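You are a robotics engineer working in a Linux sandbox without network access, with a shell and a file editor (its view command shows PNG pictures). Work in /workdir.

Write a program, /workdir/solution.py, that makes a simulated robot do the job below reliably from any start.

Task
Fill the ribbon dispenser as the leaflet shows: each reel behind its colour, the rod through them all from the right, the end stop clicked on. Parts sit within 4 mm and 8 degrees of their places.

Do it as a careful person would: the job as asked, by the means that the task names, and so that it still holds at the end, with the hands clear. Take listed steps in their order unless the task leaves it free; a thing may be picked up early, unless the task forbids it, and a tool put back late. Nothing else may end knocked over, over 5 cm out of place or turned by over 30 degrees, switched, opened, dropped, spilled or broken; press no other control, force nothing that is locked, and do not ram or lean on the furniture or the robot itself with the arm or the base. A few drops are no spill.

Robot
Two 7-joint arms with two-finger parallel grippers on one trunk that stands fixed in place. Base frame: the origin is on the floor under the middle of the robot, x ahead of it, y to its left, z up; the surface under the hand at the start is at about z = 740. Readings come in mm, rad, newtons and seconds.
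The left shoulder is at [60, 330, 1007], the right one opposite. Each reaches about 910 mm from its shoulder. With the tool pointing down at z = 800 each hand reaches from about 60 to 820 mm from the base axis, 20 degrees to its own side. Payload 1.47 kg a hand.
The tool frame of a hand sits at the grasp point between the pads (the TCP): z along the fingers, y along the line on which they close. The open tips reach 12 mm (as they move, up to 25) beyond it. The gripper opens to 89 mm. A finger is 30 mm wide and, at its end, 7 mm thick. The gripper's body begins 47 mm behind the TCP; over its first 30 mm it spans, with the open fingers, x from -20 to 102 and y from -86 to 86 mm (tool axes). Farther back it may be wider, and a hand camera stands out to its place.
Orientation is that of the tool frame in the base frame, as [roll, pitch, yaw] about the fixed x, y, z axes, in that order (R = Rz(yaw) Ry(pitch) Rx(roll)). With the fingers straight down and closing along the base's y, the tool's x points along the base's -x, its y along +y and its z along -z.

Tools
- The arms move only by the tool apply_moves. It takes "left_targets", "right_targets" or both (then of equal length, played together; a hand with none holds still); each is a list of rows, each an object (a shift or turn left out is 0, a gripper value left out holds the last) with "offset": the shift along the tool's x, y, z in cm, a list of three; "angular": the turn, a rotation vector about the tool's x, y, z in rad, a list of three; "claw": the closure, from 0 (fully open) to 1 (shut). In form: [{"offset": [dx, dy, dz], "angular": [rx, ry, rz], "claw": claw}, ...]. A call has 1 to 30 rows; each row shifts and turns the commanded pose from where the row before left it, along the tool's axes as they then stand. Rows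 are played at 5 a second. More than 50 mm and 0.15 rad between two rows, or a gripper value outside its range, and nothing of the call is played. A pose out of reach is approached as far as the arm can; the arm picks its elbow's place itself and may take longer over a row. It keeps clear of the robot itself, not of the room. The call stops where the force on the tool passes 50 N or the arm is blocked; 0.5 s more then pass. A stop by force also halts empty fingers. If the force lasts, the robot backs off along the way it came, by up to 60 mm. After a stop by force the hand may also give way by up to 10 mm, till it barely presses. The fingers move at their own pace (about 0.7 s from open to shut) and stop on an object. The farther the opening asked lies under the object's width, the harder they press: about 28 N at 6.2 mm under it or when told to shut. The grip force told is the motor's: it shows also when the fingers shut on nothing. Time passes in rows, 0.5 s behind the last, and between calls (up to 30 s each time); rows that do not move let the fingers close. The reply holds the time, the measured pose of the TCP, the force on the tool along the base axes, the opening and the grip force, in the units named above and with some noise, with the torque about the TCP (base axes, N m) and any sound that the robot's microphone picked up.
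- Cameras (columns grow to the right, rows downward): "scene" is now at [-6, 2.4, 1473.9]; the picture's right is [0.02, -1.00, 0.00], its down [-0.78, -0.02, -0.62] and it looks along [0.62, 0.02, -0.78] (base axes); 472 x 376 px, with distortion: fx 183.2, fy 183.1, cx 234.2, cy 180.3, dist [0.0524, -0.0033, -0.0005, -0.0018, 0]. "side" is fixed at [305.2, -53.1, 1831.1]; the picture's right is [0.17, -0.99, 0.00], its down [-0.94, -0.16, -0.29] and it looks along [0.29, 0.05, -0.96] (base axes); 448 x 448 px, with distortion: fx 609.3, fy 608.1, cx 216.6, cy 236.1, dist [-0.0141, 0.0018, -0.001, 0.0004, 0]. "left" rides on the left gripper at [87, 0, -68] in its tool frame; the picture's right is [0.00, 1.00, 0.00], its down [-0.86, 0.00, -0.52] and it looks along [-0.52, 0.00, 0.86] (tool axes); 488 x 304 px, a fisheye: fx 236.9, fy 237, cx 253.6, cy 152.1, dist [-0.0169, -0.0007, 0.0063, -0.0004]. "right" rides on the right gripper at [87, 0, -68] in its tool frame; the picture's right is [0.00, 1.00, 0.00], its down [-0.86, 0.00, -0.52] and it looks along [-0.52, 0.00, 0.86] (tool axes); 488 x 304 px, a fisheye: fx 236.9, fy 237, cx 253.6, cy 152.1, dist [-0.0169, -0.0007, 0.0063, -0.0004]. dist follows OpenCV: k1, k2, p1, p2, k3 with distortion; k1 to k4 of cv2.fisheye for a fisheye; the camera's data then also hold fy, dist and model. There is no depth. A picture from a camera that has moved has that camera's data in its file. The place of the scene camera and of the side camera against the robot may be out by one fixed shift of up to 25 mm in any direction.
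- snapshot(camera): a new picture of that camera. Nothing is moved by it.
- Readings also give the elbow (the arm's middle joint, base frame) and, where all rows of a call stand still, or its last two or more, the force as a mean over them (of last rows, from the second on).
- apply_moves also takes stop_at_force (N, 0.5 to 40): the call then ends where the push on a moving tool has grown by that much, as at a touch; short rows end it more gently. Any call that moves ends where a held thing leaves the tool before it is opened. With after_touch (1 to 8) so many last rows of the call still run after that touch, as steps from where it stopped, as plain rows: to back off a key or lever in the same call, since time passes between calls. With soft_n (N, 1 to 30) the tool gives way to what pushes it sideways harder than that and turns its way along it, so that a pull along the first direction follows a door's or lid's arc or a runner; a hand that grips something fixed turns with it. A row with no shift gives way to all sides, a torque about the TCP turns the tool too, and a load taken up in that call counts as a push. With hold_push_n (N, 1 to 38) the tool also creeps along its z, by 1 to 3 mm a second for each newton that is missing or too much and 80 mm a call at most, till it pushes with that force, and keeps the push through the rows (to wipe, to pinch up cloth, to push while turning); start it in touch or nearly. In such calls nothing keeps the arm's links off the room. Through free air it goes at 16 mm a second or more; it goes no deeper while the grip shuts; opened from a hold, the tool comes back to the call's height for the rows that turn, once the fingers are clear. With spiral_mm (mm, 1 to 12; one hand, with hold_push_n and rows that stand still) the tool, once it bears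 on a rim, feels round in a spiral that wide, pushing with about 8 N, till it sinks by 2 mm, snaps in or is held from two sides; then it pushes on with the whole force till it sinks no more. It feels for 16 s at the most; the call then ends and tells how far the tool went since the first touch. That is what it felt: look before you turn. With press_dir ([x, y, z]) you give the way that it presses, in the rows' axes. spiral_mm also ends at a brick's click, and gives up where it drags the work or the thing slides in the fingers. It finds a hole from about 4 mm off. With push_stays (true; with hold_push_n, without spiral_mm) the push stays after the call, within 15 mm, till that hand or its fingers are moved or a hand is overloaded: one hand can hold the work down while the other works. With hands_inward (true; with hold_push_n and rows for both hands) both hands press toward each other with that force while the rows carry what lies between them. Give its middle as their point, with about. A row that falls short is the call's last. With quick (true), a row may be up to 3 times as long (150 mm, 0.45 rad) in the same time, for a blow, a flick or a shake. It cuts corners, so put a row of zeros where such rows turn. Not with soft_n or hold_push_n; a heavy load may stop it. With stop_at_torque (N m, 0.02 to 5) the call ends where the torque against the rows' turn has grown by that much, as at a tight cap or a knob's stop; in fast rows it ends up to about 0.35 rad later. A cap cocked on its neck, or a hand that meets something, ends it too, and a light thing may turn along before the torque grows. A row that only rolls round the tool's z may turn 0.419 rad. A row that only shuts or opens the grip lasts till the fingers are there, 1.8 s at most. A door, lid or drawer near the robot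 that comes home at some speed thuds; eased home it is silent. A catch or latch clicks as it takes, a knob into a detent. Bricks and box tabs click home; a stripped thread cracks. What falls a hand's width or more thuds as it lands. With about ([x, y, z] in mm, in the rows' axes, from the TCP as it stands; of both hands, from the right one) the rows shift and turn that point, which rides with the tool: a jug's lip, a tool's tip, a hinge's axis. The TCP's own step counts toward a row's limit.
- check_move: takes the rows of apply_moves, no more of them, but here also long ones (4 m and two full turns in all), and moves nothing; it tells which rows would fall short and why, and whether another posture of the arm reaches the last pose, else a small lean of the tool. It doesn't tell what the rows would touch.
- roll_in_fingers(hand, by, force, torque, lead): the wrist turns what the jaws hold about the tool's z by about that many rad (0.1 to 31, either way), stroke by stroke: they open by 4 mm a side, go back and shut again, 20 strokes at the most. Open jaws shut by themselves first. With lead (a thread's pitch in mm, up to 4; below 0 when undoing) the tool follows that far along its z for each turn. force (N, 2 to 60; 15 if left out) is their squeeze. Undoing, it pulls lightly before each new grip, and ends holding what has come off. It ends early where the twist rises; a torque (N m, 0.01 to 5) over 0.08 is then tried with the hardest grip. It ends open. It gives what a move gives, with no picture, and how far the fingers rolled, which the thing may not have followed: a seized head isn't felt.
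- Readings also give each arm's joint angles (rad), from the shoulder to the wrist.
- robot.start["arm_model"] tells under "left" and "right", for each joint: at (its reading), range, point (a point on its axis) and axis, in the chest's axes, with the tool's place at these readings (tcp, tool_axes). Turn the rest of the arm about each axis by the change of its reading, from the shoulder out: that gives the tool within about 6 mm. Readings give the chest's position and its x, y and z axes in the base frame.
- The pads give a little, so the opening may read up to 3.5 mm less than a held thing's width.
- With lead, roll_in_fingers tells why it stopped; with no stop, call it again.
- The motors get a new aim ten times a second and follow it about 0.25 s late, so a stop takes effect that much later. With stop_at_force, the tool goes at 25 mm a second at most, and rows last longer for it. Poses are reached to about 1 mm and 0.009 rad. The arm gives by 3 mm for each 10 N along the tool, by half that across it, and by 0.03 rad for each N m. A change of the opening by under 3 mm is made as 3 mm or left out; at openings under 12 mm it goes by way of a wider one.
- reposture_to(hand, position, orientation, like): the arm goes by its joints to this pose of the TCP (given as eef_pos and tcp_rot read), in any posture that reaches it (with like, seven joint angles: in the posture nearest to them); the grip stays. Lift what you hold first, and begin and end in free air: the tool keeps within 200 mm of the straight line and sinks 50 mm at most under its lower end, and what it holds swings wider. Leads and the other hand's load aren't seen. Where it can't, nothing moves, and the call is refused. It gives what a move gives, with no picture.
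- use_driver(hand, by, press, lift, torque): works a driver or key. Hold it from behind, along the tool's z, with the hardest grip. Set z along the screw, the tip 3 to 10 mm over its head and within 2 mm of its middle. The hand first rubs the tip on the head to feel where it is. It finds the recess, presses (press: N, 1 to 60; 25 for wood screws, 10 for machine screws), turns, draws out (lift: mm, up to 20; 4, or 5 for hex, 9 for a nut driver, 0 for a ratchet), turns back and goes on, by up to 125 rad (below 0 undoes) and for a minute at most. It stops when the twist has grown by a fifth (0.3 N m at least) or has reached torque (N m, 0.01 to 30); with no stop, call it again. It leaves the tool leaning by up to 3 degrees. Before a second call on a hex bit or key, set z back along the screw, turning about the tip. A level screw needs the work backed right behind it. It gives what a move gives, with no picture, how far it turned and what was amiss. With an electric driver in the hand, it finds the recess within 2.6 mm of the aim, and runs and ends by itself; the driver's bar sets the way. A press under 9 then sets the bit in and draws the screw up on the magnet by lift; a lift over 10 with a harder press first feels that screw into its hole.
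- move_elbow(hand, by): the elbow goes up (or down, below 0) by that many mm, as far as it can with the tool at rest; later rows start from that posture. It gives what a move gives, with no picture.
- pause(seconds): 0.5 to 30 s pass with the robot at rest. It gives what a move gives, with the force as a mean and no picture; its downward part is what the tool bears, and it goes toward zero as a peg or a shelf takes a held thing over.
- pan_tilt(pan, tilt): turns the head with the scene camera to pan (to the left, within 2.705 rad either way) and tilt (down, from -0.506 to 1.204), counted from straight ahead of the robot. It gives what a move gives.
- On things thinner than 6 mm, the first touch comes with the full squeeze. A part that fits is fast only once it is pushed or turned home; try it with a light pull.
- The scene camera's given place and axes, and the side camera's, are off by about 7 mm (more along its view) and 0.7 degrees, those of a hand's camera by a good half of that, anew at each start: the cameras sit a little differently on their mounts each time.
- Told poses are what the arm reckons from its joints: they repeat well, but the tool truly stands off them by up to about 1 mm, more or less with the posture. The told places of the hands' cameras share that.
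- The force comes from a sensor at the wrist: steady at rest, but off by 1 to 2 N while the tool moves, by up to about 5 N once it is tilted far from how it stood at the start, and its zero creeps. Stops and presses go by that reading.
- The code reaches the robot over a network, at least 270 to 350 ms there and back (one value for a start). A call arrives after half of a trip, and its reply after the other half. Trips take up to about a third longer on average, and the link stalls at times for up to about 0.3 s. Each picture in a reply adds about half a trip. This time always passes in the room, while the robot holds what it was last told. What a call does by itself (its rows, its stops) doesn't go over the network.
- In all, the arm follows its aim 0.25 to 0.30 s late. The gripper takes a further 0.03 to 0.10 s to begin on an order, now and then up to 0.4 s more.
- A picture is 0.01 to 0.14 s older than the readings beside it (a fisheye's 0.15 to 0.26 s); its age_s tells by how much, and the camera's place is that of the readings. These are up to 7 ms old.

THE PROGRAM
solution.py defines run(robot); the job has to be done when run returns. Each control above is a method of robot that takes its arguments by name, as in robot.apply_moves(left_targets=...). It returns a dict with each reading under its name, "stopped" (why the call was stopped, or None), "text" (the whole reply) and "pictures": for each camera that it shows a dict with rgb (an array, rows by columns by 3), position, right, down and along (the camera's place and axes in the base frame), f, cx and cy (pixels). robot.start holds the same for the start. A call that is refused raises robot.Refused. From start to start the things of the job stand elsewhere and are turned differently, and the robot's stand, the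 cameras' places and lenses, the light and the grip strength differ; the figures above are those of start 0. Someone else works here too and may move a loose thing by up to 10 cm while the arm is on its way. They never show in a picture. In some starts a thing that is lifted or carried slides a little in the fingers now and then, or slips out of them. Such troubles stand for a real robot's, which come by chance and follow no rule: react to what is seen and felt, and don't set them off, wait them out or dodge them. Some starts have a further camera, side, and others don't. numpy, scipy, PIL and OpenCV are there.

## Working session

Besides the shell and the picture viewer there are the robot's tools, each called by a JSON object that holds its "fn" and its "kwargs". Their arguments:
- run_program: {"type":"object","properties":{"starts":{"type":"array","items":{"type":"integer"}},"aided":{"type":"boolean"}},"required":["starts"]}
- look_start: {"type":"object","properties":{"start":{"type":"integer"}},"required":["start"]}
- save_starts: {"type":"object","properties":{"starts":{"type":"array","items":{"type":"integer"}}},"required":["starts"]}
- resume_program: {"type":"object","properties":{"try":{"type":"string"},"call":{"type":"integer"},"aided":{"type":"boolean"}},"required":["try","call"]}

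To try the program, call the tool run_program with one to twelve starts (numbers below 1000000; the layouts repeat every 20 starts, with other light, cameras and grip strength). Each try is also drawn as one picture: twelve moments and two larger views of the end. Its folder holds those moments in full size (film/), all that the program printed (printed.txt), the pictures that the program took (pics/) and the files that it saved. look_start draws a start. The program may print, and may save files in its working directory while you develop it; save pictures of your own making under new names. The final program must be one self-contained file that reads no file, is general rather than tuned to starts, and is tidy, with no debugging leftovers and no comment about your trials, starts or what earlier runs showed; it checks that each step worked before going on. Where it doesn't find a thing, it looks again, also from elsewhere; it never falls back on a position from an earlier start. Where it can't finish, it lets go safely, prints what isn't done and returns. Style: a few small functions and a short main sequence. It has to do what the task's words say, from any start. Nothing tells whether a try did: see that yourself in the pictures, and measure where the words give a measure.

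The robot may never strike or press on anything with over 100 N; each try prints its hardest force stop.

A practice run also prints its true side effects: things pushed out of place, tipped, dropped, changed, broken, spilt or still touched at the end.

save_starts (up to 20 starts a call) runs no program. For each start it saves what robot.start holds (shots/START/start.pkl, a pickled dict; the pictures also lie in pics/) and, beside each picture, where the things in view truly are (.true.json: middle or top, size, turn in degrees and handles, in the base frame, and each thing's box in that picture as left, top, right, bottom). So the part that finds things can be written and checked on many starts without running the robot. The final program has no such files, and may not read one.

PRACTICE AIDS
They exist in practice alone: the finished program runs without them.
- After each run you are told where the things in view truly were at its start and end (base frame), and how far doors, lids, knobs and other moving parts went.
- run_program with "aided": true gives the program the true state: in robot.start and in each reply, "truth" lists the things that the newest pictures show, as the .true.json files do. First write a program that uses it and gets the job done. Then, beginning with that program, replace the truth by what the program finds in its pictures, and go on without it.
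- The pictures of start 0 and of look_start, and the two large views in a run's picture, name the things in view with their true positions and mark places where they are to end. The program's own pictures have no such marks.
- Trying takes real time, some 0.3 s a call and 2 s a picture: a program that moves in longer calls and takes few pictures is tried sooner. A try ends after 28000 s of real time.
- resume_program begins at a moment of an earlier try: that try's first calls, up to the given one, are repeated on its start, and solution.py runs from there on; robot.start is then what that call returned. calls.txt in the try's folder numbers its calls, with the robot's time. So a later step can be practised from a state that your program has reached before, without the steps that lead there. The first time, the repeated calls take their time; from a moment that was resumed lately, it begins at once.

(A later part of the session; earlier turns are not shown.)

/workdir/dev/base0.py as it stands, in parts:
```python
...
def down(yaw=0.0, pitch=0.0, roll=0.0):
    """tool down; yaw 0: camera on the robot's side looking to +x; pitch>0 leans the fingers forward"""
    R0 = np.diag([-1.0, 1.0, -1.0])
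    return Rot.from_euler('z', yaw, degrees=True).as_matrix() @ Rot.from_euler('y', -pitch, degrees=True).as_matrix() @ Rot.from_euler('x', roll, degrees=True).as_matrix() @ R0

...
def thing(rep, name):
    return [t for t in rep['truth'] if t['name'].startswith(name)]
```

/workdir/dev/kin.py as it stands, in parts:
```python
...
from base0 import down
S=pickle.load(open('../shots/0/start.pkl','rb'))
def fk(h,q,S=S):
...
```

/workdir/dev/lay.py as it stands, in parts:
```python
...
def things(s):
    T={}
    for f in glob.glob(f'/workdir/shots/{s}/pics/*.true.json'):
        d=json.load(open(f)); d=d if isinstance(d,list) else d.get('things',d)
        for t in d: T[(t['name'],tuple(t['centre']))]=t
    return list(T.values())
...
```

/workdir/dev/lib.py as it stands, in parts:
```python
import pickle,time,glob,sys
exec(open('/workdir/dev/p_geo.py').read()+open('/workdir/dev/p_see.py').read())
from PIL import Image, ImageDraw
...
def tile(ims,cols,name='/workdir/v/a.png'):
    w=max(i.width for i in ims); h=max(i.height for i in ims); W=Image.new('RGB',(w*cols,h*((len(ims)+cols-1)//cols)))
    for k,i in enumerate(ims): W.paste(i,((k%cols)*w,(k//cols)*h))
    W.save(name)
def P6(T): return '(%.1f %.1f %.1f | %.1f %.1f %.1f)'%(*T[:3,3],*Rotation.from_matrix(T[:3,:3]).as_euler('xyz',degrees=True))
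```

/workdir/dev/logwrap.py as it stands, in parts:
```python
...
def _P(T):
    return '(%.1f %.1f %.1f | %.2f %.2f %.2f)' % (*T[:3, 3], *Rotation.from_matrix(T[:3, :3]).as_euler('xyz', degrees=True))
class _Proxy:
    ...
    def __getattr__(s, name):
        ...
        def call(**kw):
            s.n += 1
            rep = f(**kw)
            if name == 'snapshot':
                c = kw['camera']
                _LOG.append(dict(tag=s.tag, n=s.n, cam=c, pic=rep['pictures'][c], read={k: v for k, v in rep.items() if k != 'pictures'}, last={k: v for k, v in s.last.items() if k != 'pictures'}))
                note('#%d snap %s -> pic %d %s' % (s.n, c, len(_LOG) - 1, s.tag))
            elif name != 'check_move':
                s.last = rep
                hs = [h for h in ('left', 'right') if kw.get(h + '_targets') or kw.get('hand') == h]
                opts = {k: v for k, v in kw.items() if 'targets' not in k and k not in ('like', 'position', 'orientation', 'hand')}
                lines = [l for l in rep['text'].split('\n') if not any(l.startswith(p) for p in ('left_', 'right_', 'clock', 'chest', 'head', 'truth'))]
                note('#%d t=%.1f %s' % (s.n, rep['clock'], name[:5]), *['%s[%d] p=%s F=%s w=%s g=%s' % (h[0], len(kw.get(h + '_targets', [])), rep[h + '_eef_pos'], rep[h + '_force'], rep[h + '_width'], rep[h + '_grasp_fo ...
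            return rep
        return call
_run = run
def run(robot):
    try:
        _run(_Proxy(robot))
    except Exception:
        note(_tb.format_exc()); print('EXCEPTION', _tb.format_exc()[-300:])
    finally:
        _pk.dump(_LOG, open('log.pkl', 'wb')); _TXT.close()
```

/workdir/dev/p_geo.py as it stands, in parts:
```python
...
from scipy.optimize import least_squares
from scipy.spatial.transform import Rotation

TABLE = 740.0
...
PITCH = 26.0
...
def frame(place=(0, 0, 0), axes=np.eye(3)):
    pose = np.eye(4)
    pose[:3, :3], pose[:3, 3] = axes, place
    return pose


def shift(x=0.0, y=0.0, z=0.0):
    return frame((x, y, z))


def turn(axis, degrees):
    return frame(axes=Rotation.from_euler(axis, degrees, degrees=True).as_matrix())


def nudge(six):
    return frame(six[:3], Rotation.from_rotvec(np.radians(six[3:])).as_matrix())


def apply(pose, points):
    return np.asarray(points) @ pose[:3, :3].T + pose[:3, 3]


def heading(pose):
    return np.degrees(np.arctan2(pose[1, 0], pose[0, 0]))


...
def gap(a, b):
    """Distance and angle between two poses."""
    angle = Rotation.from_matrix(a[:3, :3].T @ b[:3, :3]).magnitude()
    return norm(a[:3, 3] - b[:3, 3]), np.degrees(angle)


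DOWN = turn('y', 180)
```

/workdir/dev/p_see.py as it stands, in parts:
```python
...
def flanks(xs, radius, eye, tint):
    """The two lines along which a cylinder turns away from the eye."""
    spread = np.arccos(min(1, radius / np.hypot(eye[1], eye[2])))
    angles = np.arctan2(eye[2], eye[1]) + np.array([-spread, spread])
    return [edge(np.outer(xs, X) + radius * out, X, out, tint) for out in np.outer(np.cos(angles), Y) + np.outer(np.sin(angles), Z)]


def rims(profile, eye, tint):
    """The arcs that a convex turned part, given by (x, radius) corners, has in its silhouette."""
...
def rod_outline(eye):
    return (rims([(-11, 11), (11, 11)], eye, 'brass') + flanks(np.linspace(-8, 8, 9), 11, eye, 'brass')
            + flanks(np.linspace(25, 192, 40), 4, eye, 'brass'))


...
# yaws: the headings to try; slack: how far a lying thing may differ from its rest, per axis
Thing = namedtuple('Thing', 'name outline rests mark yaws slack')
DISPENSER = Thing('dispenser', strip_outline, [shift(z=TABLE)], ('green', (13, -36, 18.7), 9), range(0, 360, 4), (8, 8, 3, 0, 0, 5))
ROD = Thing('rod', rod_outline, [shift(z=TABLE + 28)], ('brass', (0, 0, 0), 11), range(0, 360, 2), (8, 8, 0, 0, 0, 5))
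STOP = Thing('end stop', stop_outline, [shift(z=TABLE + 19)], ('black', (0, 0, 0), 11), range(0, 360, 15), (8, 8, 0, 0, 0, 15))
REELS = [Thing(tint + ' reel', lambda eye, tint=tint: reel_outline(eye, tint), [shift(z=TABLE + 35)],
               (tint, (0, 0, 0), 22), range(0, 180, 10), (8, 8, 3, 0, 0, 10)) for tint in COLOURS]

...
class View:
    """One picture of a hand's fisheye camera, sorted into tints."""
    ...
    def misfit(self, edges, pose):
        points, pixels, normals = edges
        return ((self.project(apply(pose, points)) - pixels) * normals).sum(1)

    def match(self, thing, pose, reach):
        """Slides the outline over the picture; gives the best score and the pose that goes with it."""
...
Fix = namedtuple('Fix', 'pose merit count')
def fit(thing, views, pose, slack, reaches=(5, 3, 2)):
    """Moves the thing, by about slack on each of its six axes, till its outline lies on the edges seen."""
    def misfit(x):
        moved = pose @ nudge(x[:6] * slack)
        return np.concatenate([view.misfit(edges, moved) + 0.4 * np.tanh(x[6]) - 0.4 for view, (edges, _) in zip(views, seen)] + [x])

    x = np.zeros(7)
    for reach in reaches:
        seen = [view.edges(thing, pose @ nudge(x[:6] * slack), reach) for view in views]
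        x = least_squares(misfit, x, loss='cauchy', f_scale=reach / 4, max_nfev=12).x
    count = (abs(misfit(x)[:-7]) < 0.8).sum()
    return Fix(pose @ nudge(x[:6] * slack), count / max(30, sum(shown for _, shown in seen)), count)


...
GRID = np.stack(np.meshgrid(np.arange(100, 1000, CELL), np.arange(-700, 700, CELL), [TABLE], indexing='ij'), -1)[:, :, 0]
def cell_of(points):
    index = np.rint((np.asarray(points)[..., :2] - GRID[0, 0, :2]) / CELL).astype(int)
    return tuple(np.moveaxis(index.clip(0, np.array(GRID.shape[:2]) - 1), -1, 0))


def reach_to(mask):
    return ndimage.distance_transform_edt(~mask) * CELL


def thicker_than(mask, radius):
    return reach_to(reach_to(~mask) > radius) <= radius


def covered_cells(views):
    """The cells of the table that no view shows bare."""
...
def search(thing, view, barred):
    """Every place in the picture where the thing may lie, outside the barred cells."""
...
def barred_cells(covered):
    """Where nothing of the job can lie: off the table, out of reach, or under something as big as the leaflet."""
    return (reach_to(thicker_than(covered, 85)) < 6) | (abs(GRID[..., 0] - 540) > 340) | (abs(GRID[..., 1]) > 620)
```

View /workdir/v/a.png

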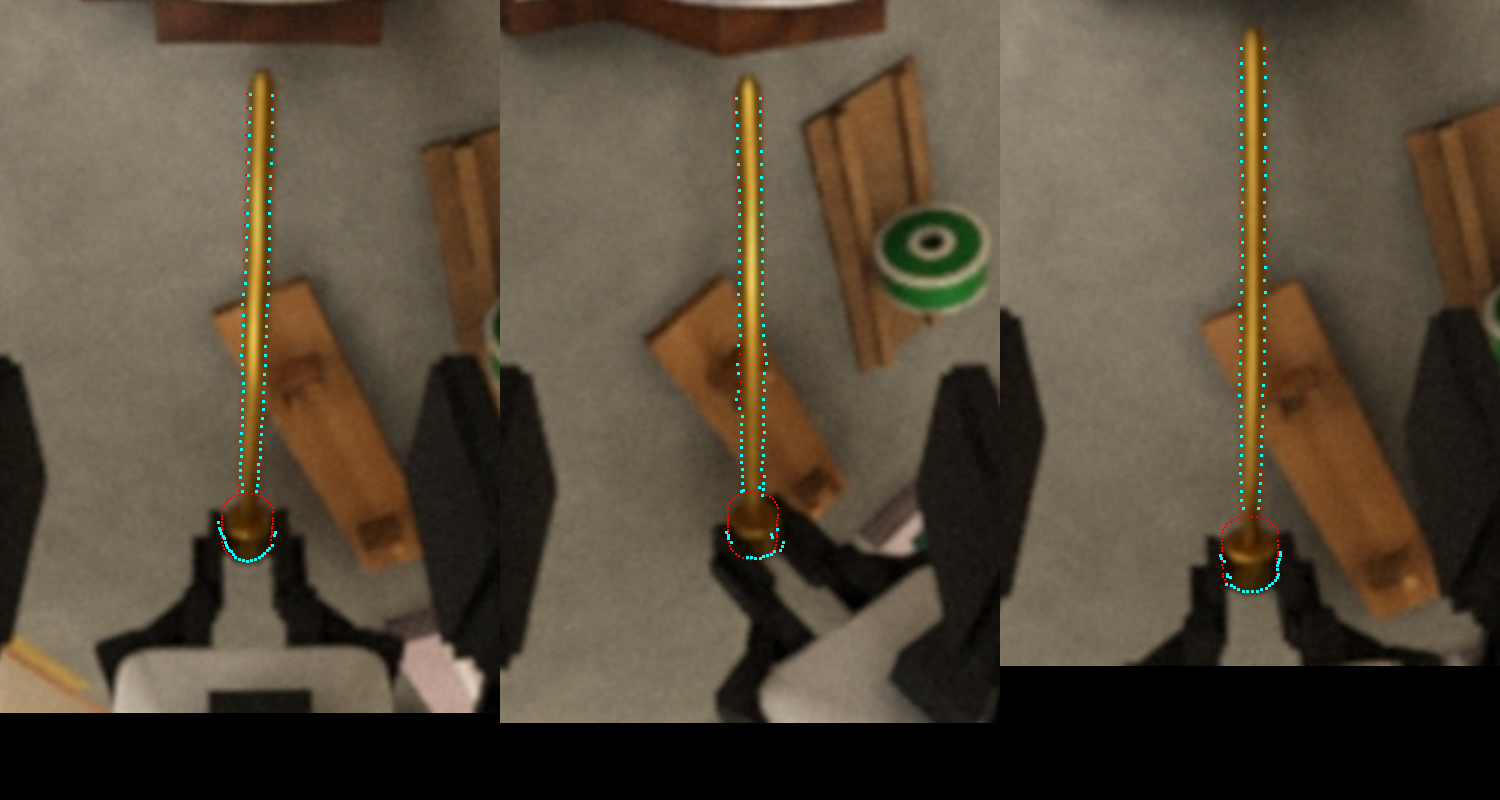

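```bash
cd /workdir/dev; python3 - <<'E'
s=open('p_see.py').read()
s=s.replace("+ 0.4 * np.tanh(x[6]) - 0.4 for","+ 0.8 * np.tanh(x[6]) for")
s=s.replace("""            + flanks(np.linspace(25, 192, 40), 4, eye, 'brass'))""","""            + flanks(np.linspace(25, 192, 40), 4, eye, 'brass') + [rims([(196, 4), (201, 1.5)], eye, 'brass')[1][::3]])""")
s=s.replace("""    count = (abs(misfit(x)[:-7]) < 0.8).sum()
    return Fix(pose @ nudge(x[:6] * slack), count / max(30, sum(shown for _, shown in seen)), count)""",
"""    pose, count = pose @ nudge(x[:6] * slack), (abs(misfit(x)[:-7]) < 0.8).sum()""".replace("pose, count = pose @ nudge(x[:6] * slack), (abs(misfit(x)[:-7]) < 0.8).sum()","count = (abs(misfit(x)[:-7]) < 0.8).sum()")+"""
    return Fix(pose @ nudge(x[:6] * slack), count / max(30, sum(shown for _, shown in seen)), count)""")
s+='''

def best_fix(thing, views, barred):
    """The pose at which the thing shows best in these pictures, or None."""
    scored = [(fix.merit * view.match(thing, fix.pose, 0)[0], fix.pose) for view in views for fix in search(thing, view, barred)]
    score, pose = max(scored, key=lambda pair: pair[0], default=(0, None))
    return pose if score > thing.least else None
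'''
s=s.replace("'name outline rests mark yaws slack'","'name outline rests mark yaws slack least'")
s=s.replace("(8, 8, 3, 0, 0, 5))\nROD","(8, 8, 3, 0, 0, 5), 0.4)\nROD").replace("(8, 8, 0, 0, 0, 5))\nSTOP","(8, 8, 0, 0, 0, 5), 0.38)\nSTOP").replace("(8, 8, 0, 0, 0, 15))","(8, 8, 0, 0, 0, 15), 0.6)").replace("(8, 8, 3, 0, 0, 10))","(8, 8, 3, 0, 0, 10), 0.35)")
open('p_see.py','w').write(s)
E
sed -i 's/^from scipy.spatial.transform import Rotation$/from scipy.spatial.transform import Rotation, Slerp/' p_geo.py
cat > p_hand.py <<'E'


# ---------------------------------------------------------------- hands

FULL_WIDTH = 88.8
CRUISE = TABLE + 155


class Hand:
    """One arm: keeps the pose it was last told (aim) and the last readings."""

    def __init__(self, robot, name):
        self.robot, self.name = robot, name
        self.side = 1 if name == 'left' else -1
        self.mount = np.eye(4)
        self.read(robot.start)
        self.aim = self.pose

    def read(self, reply):
        self.reply = reply
        self.pose = frame(reply[self.name + '_eef_pos'], Rotation.from_euler('xyz', reply[self.name + '_tcp_rot']).as_matrix())
        self.width = reply[self.name + '_width']
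        self.force = np.array(reply[self.name + '_force'])

    def look(self):
        return View(self.robot.snapshot(camera=self.name)['pictures'][self.name], self)

    def from_shoulder(self, pose):
        return pose[:2, 3] - [60, 330 * self.side]

    def bearing(self, pose):
        x, y = self.from_shoulder(pose)
        return np.degrees(np.arctan2(y, x))

    def twist(self, pose):
        """The wrist's turn, 0 to 360 degrees, counted from its stop where the camera faces the shoulder."""
        return (heading(pose @ DOWN) - self.bearing(pose)) % 360

    def facing(self, pose):
        """The pose or its reverse, whichever leaves the camera on this hand's side of a tool that points down on it."""
        return min(pose, pose @ turn('z', 180), key=lambda each: abs(self.twist(each @ DOWN) - 180 - 70 * self.side))

    def between(self, start, goal, step):
        """Poses along the straight way to the goal, turning so that the wrist does not meet its stop."""
        first, last = (self.twist(pose) + self.bearing(pose) for pose in (start, goal))
        tilts = [turn('z', -first) @ start, turn('z', -last) @ goal]
        angle = abs(last - first) + gap(*tilts)[1]
        count = int(max(gap(start, goal)[0] / step, angle / min(7.5, step / 4))) + 1
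        tilt = Slerp([0, 1], Rotation.from_matrix([pose[:3, :3] for pose in tilts]))
        return [shift(*start[:3, 3] + t * (goal - start)[:3, 3]) @ turn('z', first + t * (last - first)) @ frame(axes=tilt(t).as_matrix())
                for t in np.linspace(0, 1, count + 1)[1:]]

    def rows(self, path, step):
        poses = [self.aim]
        for goal in path:
            poses += self.between(poses[-1], goal, step)
        steps = [inv(a) @ b for a, b in zip(poses, poses[1:])]
        return [{'offset': (s[:3, 3] / 10).tolist(), 'angular': Rotation.from_matrix(s[:3, :3]).as_rotvec().tolist()} for s in steps]

    def note(self, reply):
        """Takes in the reply to a move; tells whether the move ran to its end."""
        self.read(reply)
        if reply['stopped'] or 'out of reach' in reply['text']:
            self.aim = self.pose
            return False
        return True

    def move(self, *path, step=40, width=None, **options):
        rows = self.rows(path, step) + [{'offset': [0, 0, 0]}] * 2
        if width is not None:
            rows[0]['claw'] = 1 - width / FULL_WIDTH
        self.aim = path[-1]
        return all(self.note(self.robot.apply_moves(**{self.name + '_targets': rows[i:i + 30]}, **options)) for i in range(0, len(rows), 30))

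    def settle(self, goal, **options):
        """Moves there, and corrects what the readings show to be left over."""
        for _ in range(3):
            if not self.move(goal, **options):
                return False
            if abs(self.pose - goal)[:3, 3].max() < 0.7 and gap(self.pose, goal)[1] < 0.45:
                break
            self.aim = self.pose
        return True

    def travel(self, goal, **options):
        """Goes up, across above everything on the table, and down."""
        lifted = [shift(z=CRUISE - pose[2, 3]) @ pose for pose in (self.aim, goal) if pose[2, 3] < CRUISE - 5]
        return self.move(*lifted, goal, **options)

    def grip(self, width):
        self.note(self.robot.apply_moves(**{self.name + '_targets': [{'claw': 1 - width / FULL_WIDTH}]}))

    def lookout(self, x=500, y=340):
        return shift(x, y * self.side, TABLE + 250) @ turn('z', -90 * self.side) @ turn('y', 15) @ DOWN

    def unfold(self):
        pose = self.lookout()
        self.read(self.robot.reposture_to(hand=self.name, position=pose[:3, 3].tolist(), like=[0.2, 0, -0.1, 1.9, 0.25, 1.2, 1.57],
                                          orientation=Rotation.from_matrix(pose[:3, :3]).as_euler('xyz').tolist()))
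        self.aim = self.pose

    def retire(self):
        self.travel(self.lookout())
        self.settle(self.lookout(), width=FULL_WIDTH)
E
cat > p_task.py <<'E'


# ---------------------------------------------------------------- the job

AXLE = shift(0, 8, 60)
CHEEK = 88.5
FOOTPRINT = np.mgrid[-88:89:16, -52:53:13, :1].reshape(3, -1).T


class Failed(Exception):
    """A step did not work; it may be tried again."""


def need(condition, what):
    if not condition:
        raise Failed(what)


def cells_within(pose, half_x, half_y):
    return (abs(apply(inv(pose), GRID)[..., :2]) < [half_x, half_y]).all(-1)


def slot_of(reel):
    return shift((REELS.index(reel) - 2.5) * PITCH, 8, 58)


def aligned(pose, x_axis):
    """The pose, turned as little as it takes for its x axis to point that way."""
    cross = np.cross(pose[:3, 0], x_axis)
    spin = cross * np.arctan2(norm(cross), pose[:3, 0] @ x_axis) / (norm(cross) + 1e-12)
    return frame(pose[:3, 3], Rotation.from_rotvec(spin).as_matrix() @ pose[:3, :3])


class Job:
    def __init__(self, robot):
        self.robot = robot
        self.left, self.right = self.hands = Hand(robot, 'left'), Hand(robot, 'right')
        self.views, self.covered, self.barred, self.dispenser = [], None, None, None

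    # -- finding things

    def survey(self, x):
        self.views = []
        for hand in self.hands:
            hand.retire()
        for hand in self.hands:
            for y in (340, 180, 20):
                hand.travel(hand.lookout(x, y))
                self.views.append(hand.look())
            hand.retire()
        self.covered = covered_cells(self.views)
        self.barred = barred_cells(self.covered)

    def spot(self, thing, views):
        trough = thing is STOP and cells_within(self.dispenser, 95, 56)
        return best_fix(thing, views, self.barred | trough)

    def find(self, thing):
        """Where the thing lies by the last survey, or else by a new one from another place."""
        pose = self.spot(thing, self.views) if self.views else None
        for x in (500, 430, 560):
            if pose is None:
                self.survey(x)
                pose = self.spot(thing, self.views)
        need(pose is not None, f'the {thing.name} is not to be seen')
        return pose

    def recheck(self, thing, view, pose):
        """Where the thing is in a new picture: at about the same place, or else anywhere in it."""
        fix = fit(thing, [view], view.match(thing, pose, 16)[1], thing.slack)
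        pose = fix.pose if fix.merit > 0.6 else self.spot(thing, [view])
        need(pose is not None, f'the {thing.name} is no longer where it was')
        return pose

    def reach_for(self, hand, thing, pose, grasp, width):
        """Brings the open fingers round the thing, looking again on the way down; gives its pose."""
        for _ in range(5):
            need(hand.travel(shift(z=110) @ grasp(pose), width=width), f'the {thing.name} is out of reach')
            before, pose = pose, self.recheck(thing, hand.look(), pose)
            if gap(before, pose)[0] > 15:
                continue
            hand.settle(shift(z=45) @ grasp(pose))
            before, pose = pose, self.recheck(thing, hand.look(), pose)
            if gap(before, pose)[0] > 8:
                continue
            hand.settle(shift(z=35) @ grasp(pose))
            if hand.move(grasp(pose), step=10, stop_at_force=5):
                return pose
        raise Failed(f'the fingers do not get round the {thing.name}')

    # -- the dispenser

    def parking_places(self, room, stop):
        """Places with room for the dispenser and the hands, its strip toward the robot; the handiest first."""
        places = []
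        for x, y, yaw in np.mgrid[400:590:12, -80:121:12, -20:21:10].reshape(3, -1).T:
            pose = shift(x, y, TABLE) @ turn('z', yaw - 90)
            spare = room[cell_of(apply(pose, FOOTPRINT))].min()
            hemmed = self.barred[cell_of(apply(pose, [(along, 66, 0) for along in range(-150, 330, 30)]))].any()
            points = apply(inv(self.left.facing(stop)) @ pose, FOOTPRINT)
            crowded = (abs(points[:, :2] + [40, 0]) < [72, 96]).all(1).any()
            if spare > 12 and not hemmed and not crowded:
                cost = ((x - 490) / 90) ** 2 + ((y - 20) / 90) ** 2 + (yaw / 15) ** 2 + max(0, 28 - spare) / 6
                places.append((cost + gap(pose, self.dispenser)[0] / 150, pose))
        need(places, 'there is no room for the dispenser')
        return [pose for _, pose in sorted(places, key=lambda pair: pair[0])]

    def plan_carry(self, hand, room, goals):
        """The grip and the way to a parking place: just above the table if it is clear, else over the other things."""
        start = self.dispenser
        roomy = GRID[np.unravel_index(np.argmax(np.minimum(room, 115) - norm(GRID - start[:3, 3], axis=-1) / 20), room.shape)]
        for lift, goal in [(10, goal) for goal in goals[:60]] + [(78, goals[0])]:
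            hold = min((shift(0, 8, 42.5) @ turn('z', flip) @ DOWN for flip in (0, 180)),
                       key=lambda hold: max(abs(hand.twist(pose @ hold) - 180) for pose in (start, goal)))
            for place in (goal[:3, 3], start[:3, 3], roomy):
                way = [pose @ hold for pose in (start, frame(place, start[:3, :3]), frame(place, goal[:3, :3]), goal)]
                poses = [pose for a, b in zip(way, way[1:]) for pose in hand.between(a, b, 30)]
                if lift > 10 or all(room[cell_of(apply(pose @ inv(hold), FOOTPRINT))].min() > 4 for pose in poses):
                    return hold, [shift(z=lift) @ pose for pose in way], goal

    def park(self):
        """Stands the dispenser where both hands reach it, with its strip toward the robot."""
        self.dispenser = self.find(DISPENSER)
        room = reach_to(thicker_than(self.covered & ~cells_within(self.dispenser, 104, 68), 10))
        goals = self.parking_places(room, self.find(STOP))
        if any(np.all(np.less(gap(goal, self.dispenser), (12, 7))) for goal in goals[:80]):
            return
        hand = self.left if self.dispenser[1, 3] > 0 else self.right
        hold, way, goal = self.plan_carry(hand, room, goals)
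        self.dispenser = self.reach_for(hand, DISPENSER, self.dispenser, lambda pose: pose @ hold, FULL_WIDTH)
        if gap(self.dispenser @ hold, way[0])[0] > 95:
            pass
        hand.grip(0)
        need(45 < hand.width < 62, 'the dispenser is not in the fingers')
        hand.move(shift(z=way[0][2, 3] - hand.aim[2, 3]) @ hand.aim, *way[1:], step=15)
        hand.move(goal @ hold, step=8)
        hand.grip(FULL_WIDTH)
        hand.move(shift(z=110) @ hand.aim)
        self.dispenser = self.recheck(DISPENSER, hand.look(), goal)
        hand.retire()
        need(np.all(np.less(gap(self.dispenser, goal), (20, 10))), 'the dispenser did not arrive')

    def calibrate(self, hand):
        views = []
        for yaw, pitch, roll in ((0, 0, 0), (-35, 20, 0), (0, 0, 25), (35, 20, 0), (0, -15, 0)):
            strip = hand.facing(self.dispenser @ shift(0, -36, 19))
            hand.travel(strip @ turn('z', yaw) @ turn('x', roll * hand.side) @ turn('y', -pitch) @ DOWN @ shift(z=-135))
            views.append(hand.look())
        self.dispenser, error = calibrate(views, self.recheck(DISPENSER, views[0], self.dispenser))
        need(error < 0.6, f'the {hand.name} camera does not see the strip steadily')

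    def track_dispenser(self, view):
        fix = fit(DISPENSER, [view], self.dispenser, (3, 3, 0, 0, 0, 1))
        self.dispenser = fix.pose if fix.count > 28 else self.recheck(DISPENSER, view, self.dispenser)

    # -- reels

    def load(self, reel):
        index = REELS.index(reel)
        hand = self.left if index < 3 else self.right
        along = {0: 5, 5: 5, 3: 0}.get(index, 3)
        held = DOWN @ shift(-along, 0, -14)

        def grasp(pose):
            lean = np.clip((norm(hand.from_shoulder(pose)) - 620) / 6, 0, 15)
            return hand.facing(pose) @ turn('x', lean * hand.side) @ inv(held)

        self.reach_for(hand, reel, self.find(reel), grasp, 76)
        hand.grip(45)
        need(50 < hand.width < 59, f'the {reel.name} is not in the fingers')
        hand.move(shift(z=CRUISE - hand.aim[2, 3]) @ hand.aim, step=25)
        for height in (80, 58):
            goal = hand.facing(self.dispenser @ slot_of(reel)) @ inv(held)
            (hand.travel if height > 60 else hand.settle)(shift(z=height) @ goal, step=30)
            view = hand.look()
            self.track_dispenser(view)
            fix = fit(reel, [view], view.match(reel, hand.pose @ held, 30)[1], (5, 2, 5, 0, 8, 3), (8, 5, 3, 2))
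            need(fix.merit > 0.4 and hand.width > 50, f'the {reel.name} has left the fingers')
            held = inv(hand.pose) @ fix.pose
        goal = hand.facing(self.dispenser @ slot_of(reel)) @ inv(held)
        hand.settle(shift(z=56) @ goal)
        hand.move(shift(z=-1) @ goal, step=5, stop_at_force=4)
        need(hand.pose[2, 3] - goal[2, 3] < 10, f'the {reel.name} does not go into its slot')
        hand.grip(66)
        hand.move(shift(z=80) @ goal, step=25)
        view = hand.look()
        self.track_dispenser(view)
        fix = fit(reel, [view], self.dispenser @ slot_of(reel), (2, 2, 3, 0, 0, 2))
        need(fix.count > 18 and gap(fix.pose, self.dispenser @ slot_of(reel))[0] < 5, f'the {reel.name} is not in its slot')

    # -- the rod

    def sight_rod(self, rod):
        """Measures the held rod and the dispenser from above and from the front with the left camera."""
        views = []
        for roll in (0, 38):
            self.left.travel(self.dispenser @ shift(95, 0, 60) @ turn('x', roll) @ DOWN @ shift(z=-125))
            views.append(self.left.look())
        self.dispenser = fit(DISPENSER, views, self.dispenser, (3, 3, 0, 0, 0, 1)).pose
        fix = fit(ROD, views, rod, (3, 2, 4, 0, 3, 2), (14, 7, 3, 2))
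        need(fix.merit > 0.45, 'the rod is not in the fingers as it should be')
        return fix.pose

    def thread(self):
        hand = self.right
        held = DOWN @ shift(6, 0, -17)
        self.reach_for(hand, ROD, self.find(ROD), lambda pose: pose @ inv(held), 50)
        hand.grip(0)
        need(17 < hand.width < 25, 'the rod is not in the fingers')

        def goal(outside):
            return self.dispenser @ AXLE @ shift(CHEEK + 11 + outside, 0, -0.3) @ turn('z', 180) @ inv(held)

        hand.travel(goal(202), step=20)
        for _ in range(4):
            rod = self.sight_rod(hand.pose @ held)
            held = inv(hand.pose) @ rod
            ends = apply(inv(self.dispenser @ AXLE) @ rod, [[0, 0, 0], [201, 0, 0]])[:, 1:]
            if norm(ends[1]) < 1.2 and norm(ends[0] - ends[1]) < 2:
                break
            hand.settle(goal(202), step=10)
        hand.move(goal(-3), step=5, stop_at_force=7)
        self.left.look()
        need(gap(hand.pose, goal(0))[0] < 4, 'the rod does not go through')
        hand.grip(40)
        hand.move(shift(z=90) @ hand.aim, step=25)
        hand.look()
        self.left.retire()

    def cap(self):
        hand = self.left
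        held = DOWN @ shift(8, 0, -18.5)
        self.reach_for(hand, STOP, self.find(STOP), lambda pose: hand.facing(pose) @ inv(held), 46)
        hand.look()
        hand.grip(0)
        hand.look()
        hand.travel(self.dispenser @ shift(-40, 0, 190) @ DOWN, step=25)
        self.track_dispenser(hand.look())
        back = self.right
        G = lambda d: self.dispenser @ AXLE @ shift(CHEEK + 22 + 15 + d, 0, 16) @ turn('z', 180) @ DOWN
        back.travel(G(10), width=0)
        back.look()
        back.move(G(-4), step=3, stop_at_force=3)
        C = lambda d: self.dispenser @ AXLE @ shift(-CHEEK - 11 - d) @ inv(held)
        hand.travel(C(22), step=25); hand.settle(C(22))
        hand.look()
        hand.move(C(0), step=3, stop_at_force=6)
        for i in range(16):
            note('push', _P(inv(self.dispenser) @ hand.pose @ held), _P(inv(self.dispenser) @ back.pose))
            r = self.robot.apply_moves(left_targets=[{'offset': [-0.11, 0, 0]}, {}, {}, {}], right_targets=[{'offset': [-0.11, 0, 0]}, {}, {}, {}])
            hand.note(r); back.note(r)
            if r['stopped'] or norm(hand.force) > 42: break
        hand.look()
        hand.aim = hand.pose; back.aim = back.pose
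        for i in range(3):
            r = self.robot.apply_moves(left_targets=[{'offset': [0.2, 0, 0]}, {}, {}, {}], right_targets=[{'offset': [0.2, 0, 0]}, {}, {}, {}])
            hand.note(r); back.note(r)
        hand.aim = hand.pose; back.aim = back.pose
        hand.grip(40); hand.move(shift(z=90) @ hand.aim); hand.look()
        back.move(G(15)); back.retire()


def run(robot):
    job = Job(robot)
    for hand in job.hands:
        hand.unfold()
    job.park()
    for hand, reels in ((job.left, REELS[:3]), (job.right, REELS[:2:-1])):
        job.calibrate(hand)
        for reel in reels:
            job.load(reel)
        hand.retire()
    job.thread()
    job.cap()
    job.left.retire()
E
python3 - <<'E'
s=open('/workdir/dev/logwrap.py').read()
s=s.replace("('left_', 'right_', 'clock', 'chest', 'head', 'truth')","('left_', 'right_', 'clock', 'chest', 'head', 'truth', 'left joints', 'right joints')")
s=s.replace("_run = run\n",'''def _wrap():
    import inspect
    g = globals(); depth = [0]
    def w(f, name, quiet=False):
        def h(*a, **k):
            names = [x.name for x in a if isinstance(x, (Thing, Hand))]
            if not quiet: note('>>', name, *names)
            if not quiet and isinstance(a[0], Job): a[0].robot.tag = name + ' ' + ' '.join(names)
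            depth[0] += quiet
            try: r = f(*a, **k)
            except Failed as e:
                if not getattr(e, 'told', 0): note('!! FAILED in', name, e); e.told = 1
                raise
            finally: depth[0] -= quiet
            if quiet and depth[0] == 0:
                if isinstance(r, Fix): note('   ', name, *names, _P(r.pose), '%.2f/%d' % r[1:])
                elif isinstance(r, tuple): note('   ', name, _P(r[0]), r[1], _P(a[0][0].hand.mount))
                else: note('   ', name, *names, None if r is None else _P(r))
            return r
        return h
    for n in ('fit', 'best_fix', 'calibrate'): g[n] = w(g[n], n, True)
    for n, f in list(vars(Job).items()):
        if inspect.isfunction(f) and n not in ('__init__', 'spot', 'recheck', 'track_dispenser'): setattr(Job, n, w(f, n))
_wrap()
_run = run
''')
s=s.replace("rep[h + '_eef_pos'], rep[h + '_force']","rep[h + '_eef_pos'], rep[h + '_force']")
s=s.replace("        _run(_Proxy(robot))\n","        _run(_Proxy(robot))\n    except Failed as e:\n        print('FAILED', e)\n")
open('/workdir/dev/logwrap.py','w').write(s)
E
cat > build.sh <<'E'
#!/bin/bash
cd /workdir; cat dev/p_geo.py dev/p_see.py dev/p_hand.py dev/p_task.py > solution.py
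[ "$1" = final ] || cat dev/logwrap.py >> solution.py
python3 -m pyflakes solution.py 2>/dev/null; python3 -c "import ast;ast.parse(open('solution.py').read())"
E
chmod +x build.sh; ./build.sh
cat > t14.py <<'E'
from lib import *
exec(open('p_hand.py').read()+open('p_task.py').read())
S=pickle.load(open('../shots/0/start.pkl','rb'))
class Rb: start=S
ims=[]
for run in sys.argv[1:]:
    L,hs=load(run); j=Job(Rb); j.views=[e['view'] for e in L[:6]]; j.covered=covered_cells(j.views); j.barred=barred_cells(j.covered); t0=time.time()
    j.dispenser=j.find(DISPENSER); room = reach_to(thicker_than(j.covered & ~cells_within(j.dispenser, 104, 68), 10)); goals=j.parking_places(room,j.find(STOP))
    hand=j.left if j.dispenser[1,3]>0 else j.right
    hold,way,goal=j.plan_carry(hand,room,goals)
    print(run,P6(j.dispenser),P6(goal),len(goals),hand.name,[round(hand.twist(w)) for w in way],round(way[0][2,3]-782.5),round(time.time()-t0,1),any(np.all(np.less(gap(g, j.dispenser), (12, 7))) for g in goals[:80]))
    im=np.dstack([(room>0)*200]*3).astype(np.uint8); im[j.barred]=(160,0,0)
    for w,c in zip(way,[(0,0,255),(0,160,160),(0,160,160),(0,160,0)]):
        q=np.array(cell_of(apply(w@inv(hold),[(88,52,0),(88,-52,0),(-88,-52,0),(-88,52,0)]))).T[:,::-1]; cv2.polylines(im,[q.astype(np.int32)],True,c)
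    ims.append(Image.fromarray(im[::-1,::-1][30:190,70:280]).resize((420,320),Image.NEAREST))
tile(ims,4)
E
python3 t14.py 004_start2{0,1,2,3,4,5,6,7,8,9} 005_start19
```

```text
004_start20 (619.8 29.0 741.7 | 0.0 0.0 -14.6) (556.0 4.0 740.0 | 0.0 0.0 -90.0) 70 left [193, 198, 123, 123] 12 1.7 False
004_start21 (626.8 2.0 735.5 | 0.0 0.0 -32.8) (580.0 16.0 740.0 | 0.0 0.0 -90.0) 207 left [177, 178, 121, 121] 6 2.1 False
004_start22 (643.2 -74.8 740.3 | 0.0 0.0 175.0) (532.0 -44.0 740.0 | 0.0 0.0 -90.0) 170 right [152, 144, 239, 239] 10 1.5 False
004_start23 (491.4 54.7 739.2 | 0.0 0.0 -169.0) (532.0 28.0 740.0 | 0.0 0.0 -90.0) 209 left [224, 223, 301, 302] 9 2.3 False
004_start24 (576.0 35.6 745.4 | 0.0 0.0 91.2) (580.0 52.0 740.0 | 0.0 0.0 -90.0) 184 left [121, 120, 298, 298] 15 1.5 False
004_start25 (602.3 67.3 743.1 | 0.0 0.0 -37.4) (496.0 40.0 740.0 | 0.0 0.0 -90.0) 604 left [168, 175, 123, 123] 13 2.5 False
004_start26 (491.3 -44.9 739.6 | 0.0 0.0 65.6) (472.0 -20.0 740.0 | 0.0 0.0 -90.0) 278 right [211, 208, 54, 54] 10 1.3 False
004_start27 (632.0 -4.3 735.8 | 0.0 0.0 -102.8) (520.0 -8.0 740.0 | 0.0 0.0 -90.0) 569 right [228, 223, 235, 235] 6 1.8 False
004_start28 (523.0 71.3 742.1 | 0.0 0.0 -111.7) (544.0 40.0 740.0 | 0.0 0.0 -90.0) 151 left [97, 99, 121, 121] 12 2.0 False
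004_start29 (520.3 48.1 740.3 | 0.0 0.0 -178.4) (508.0 28.0 740.0 | 0.0 0.0 -90.0) 341 left [214, 216, 304, 304] 10 1.5 False
005_start19 (669.1 3.1 739.9 | 0.0 0.0 -117.5) (520.0 -20.0 740.0 | 0.0 0.0 -90.0) 503 left [91, 100, 127, 127] 10 1.7 False
```

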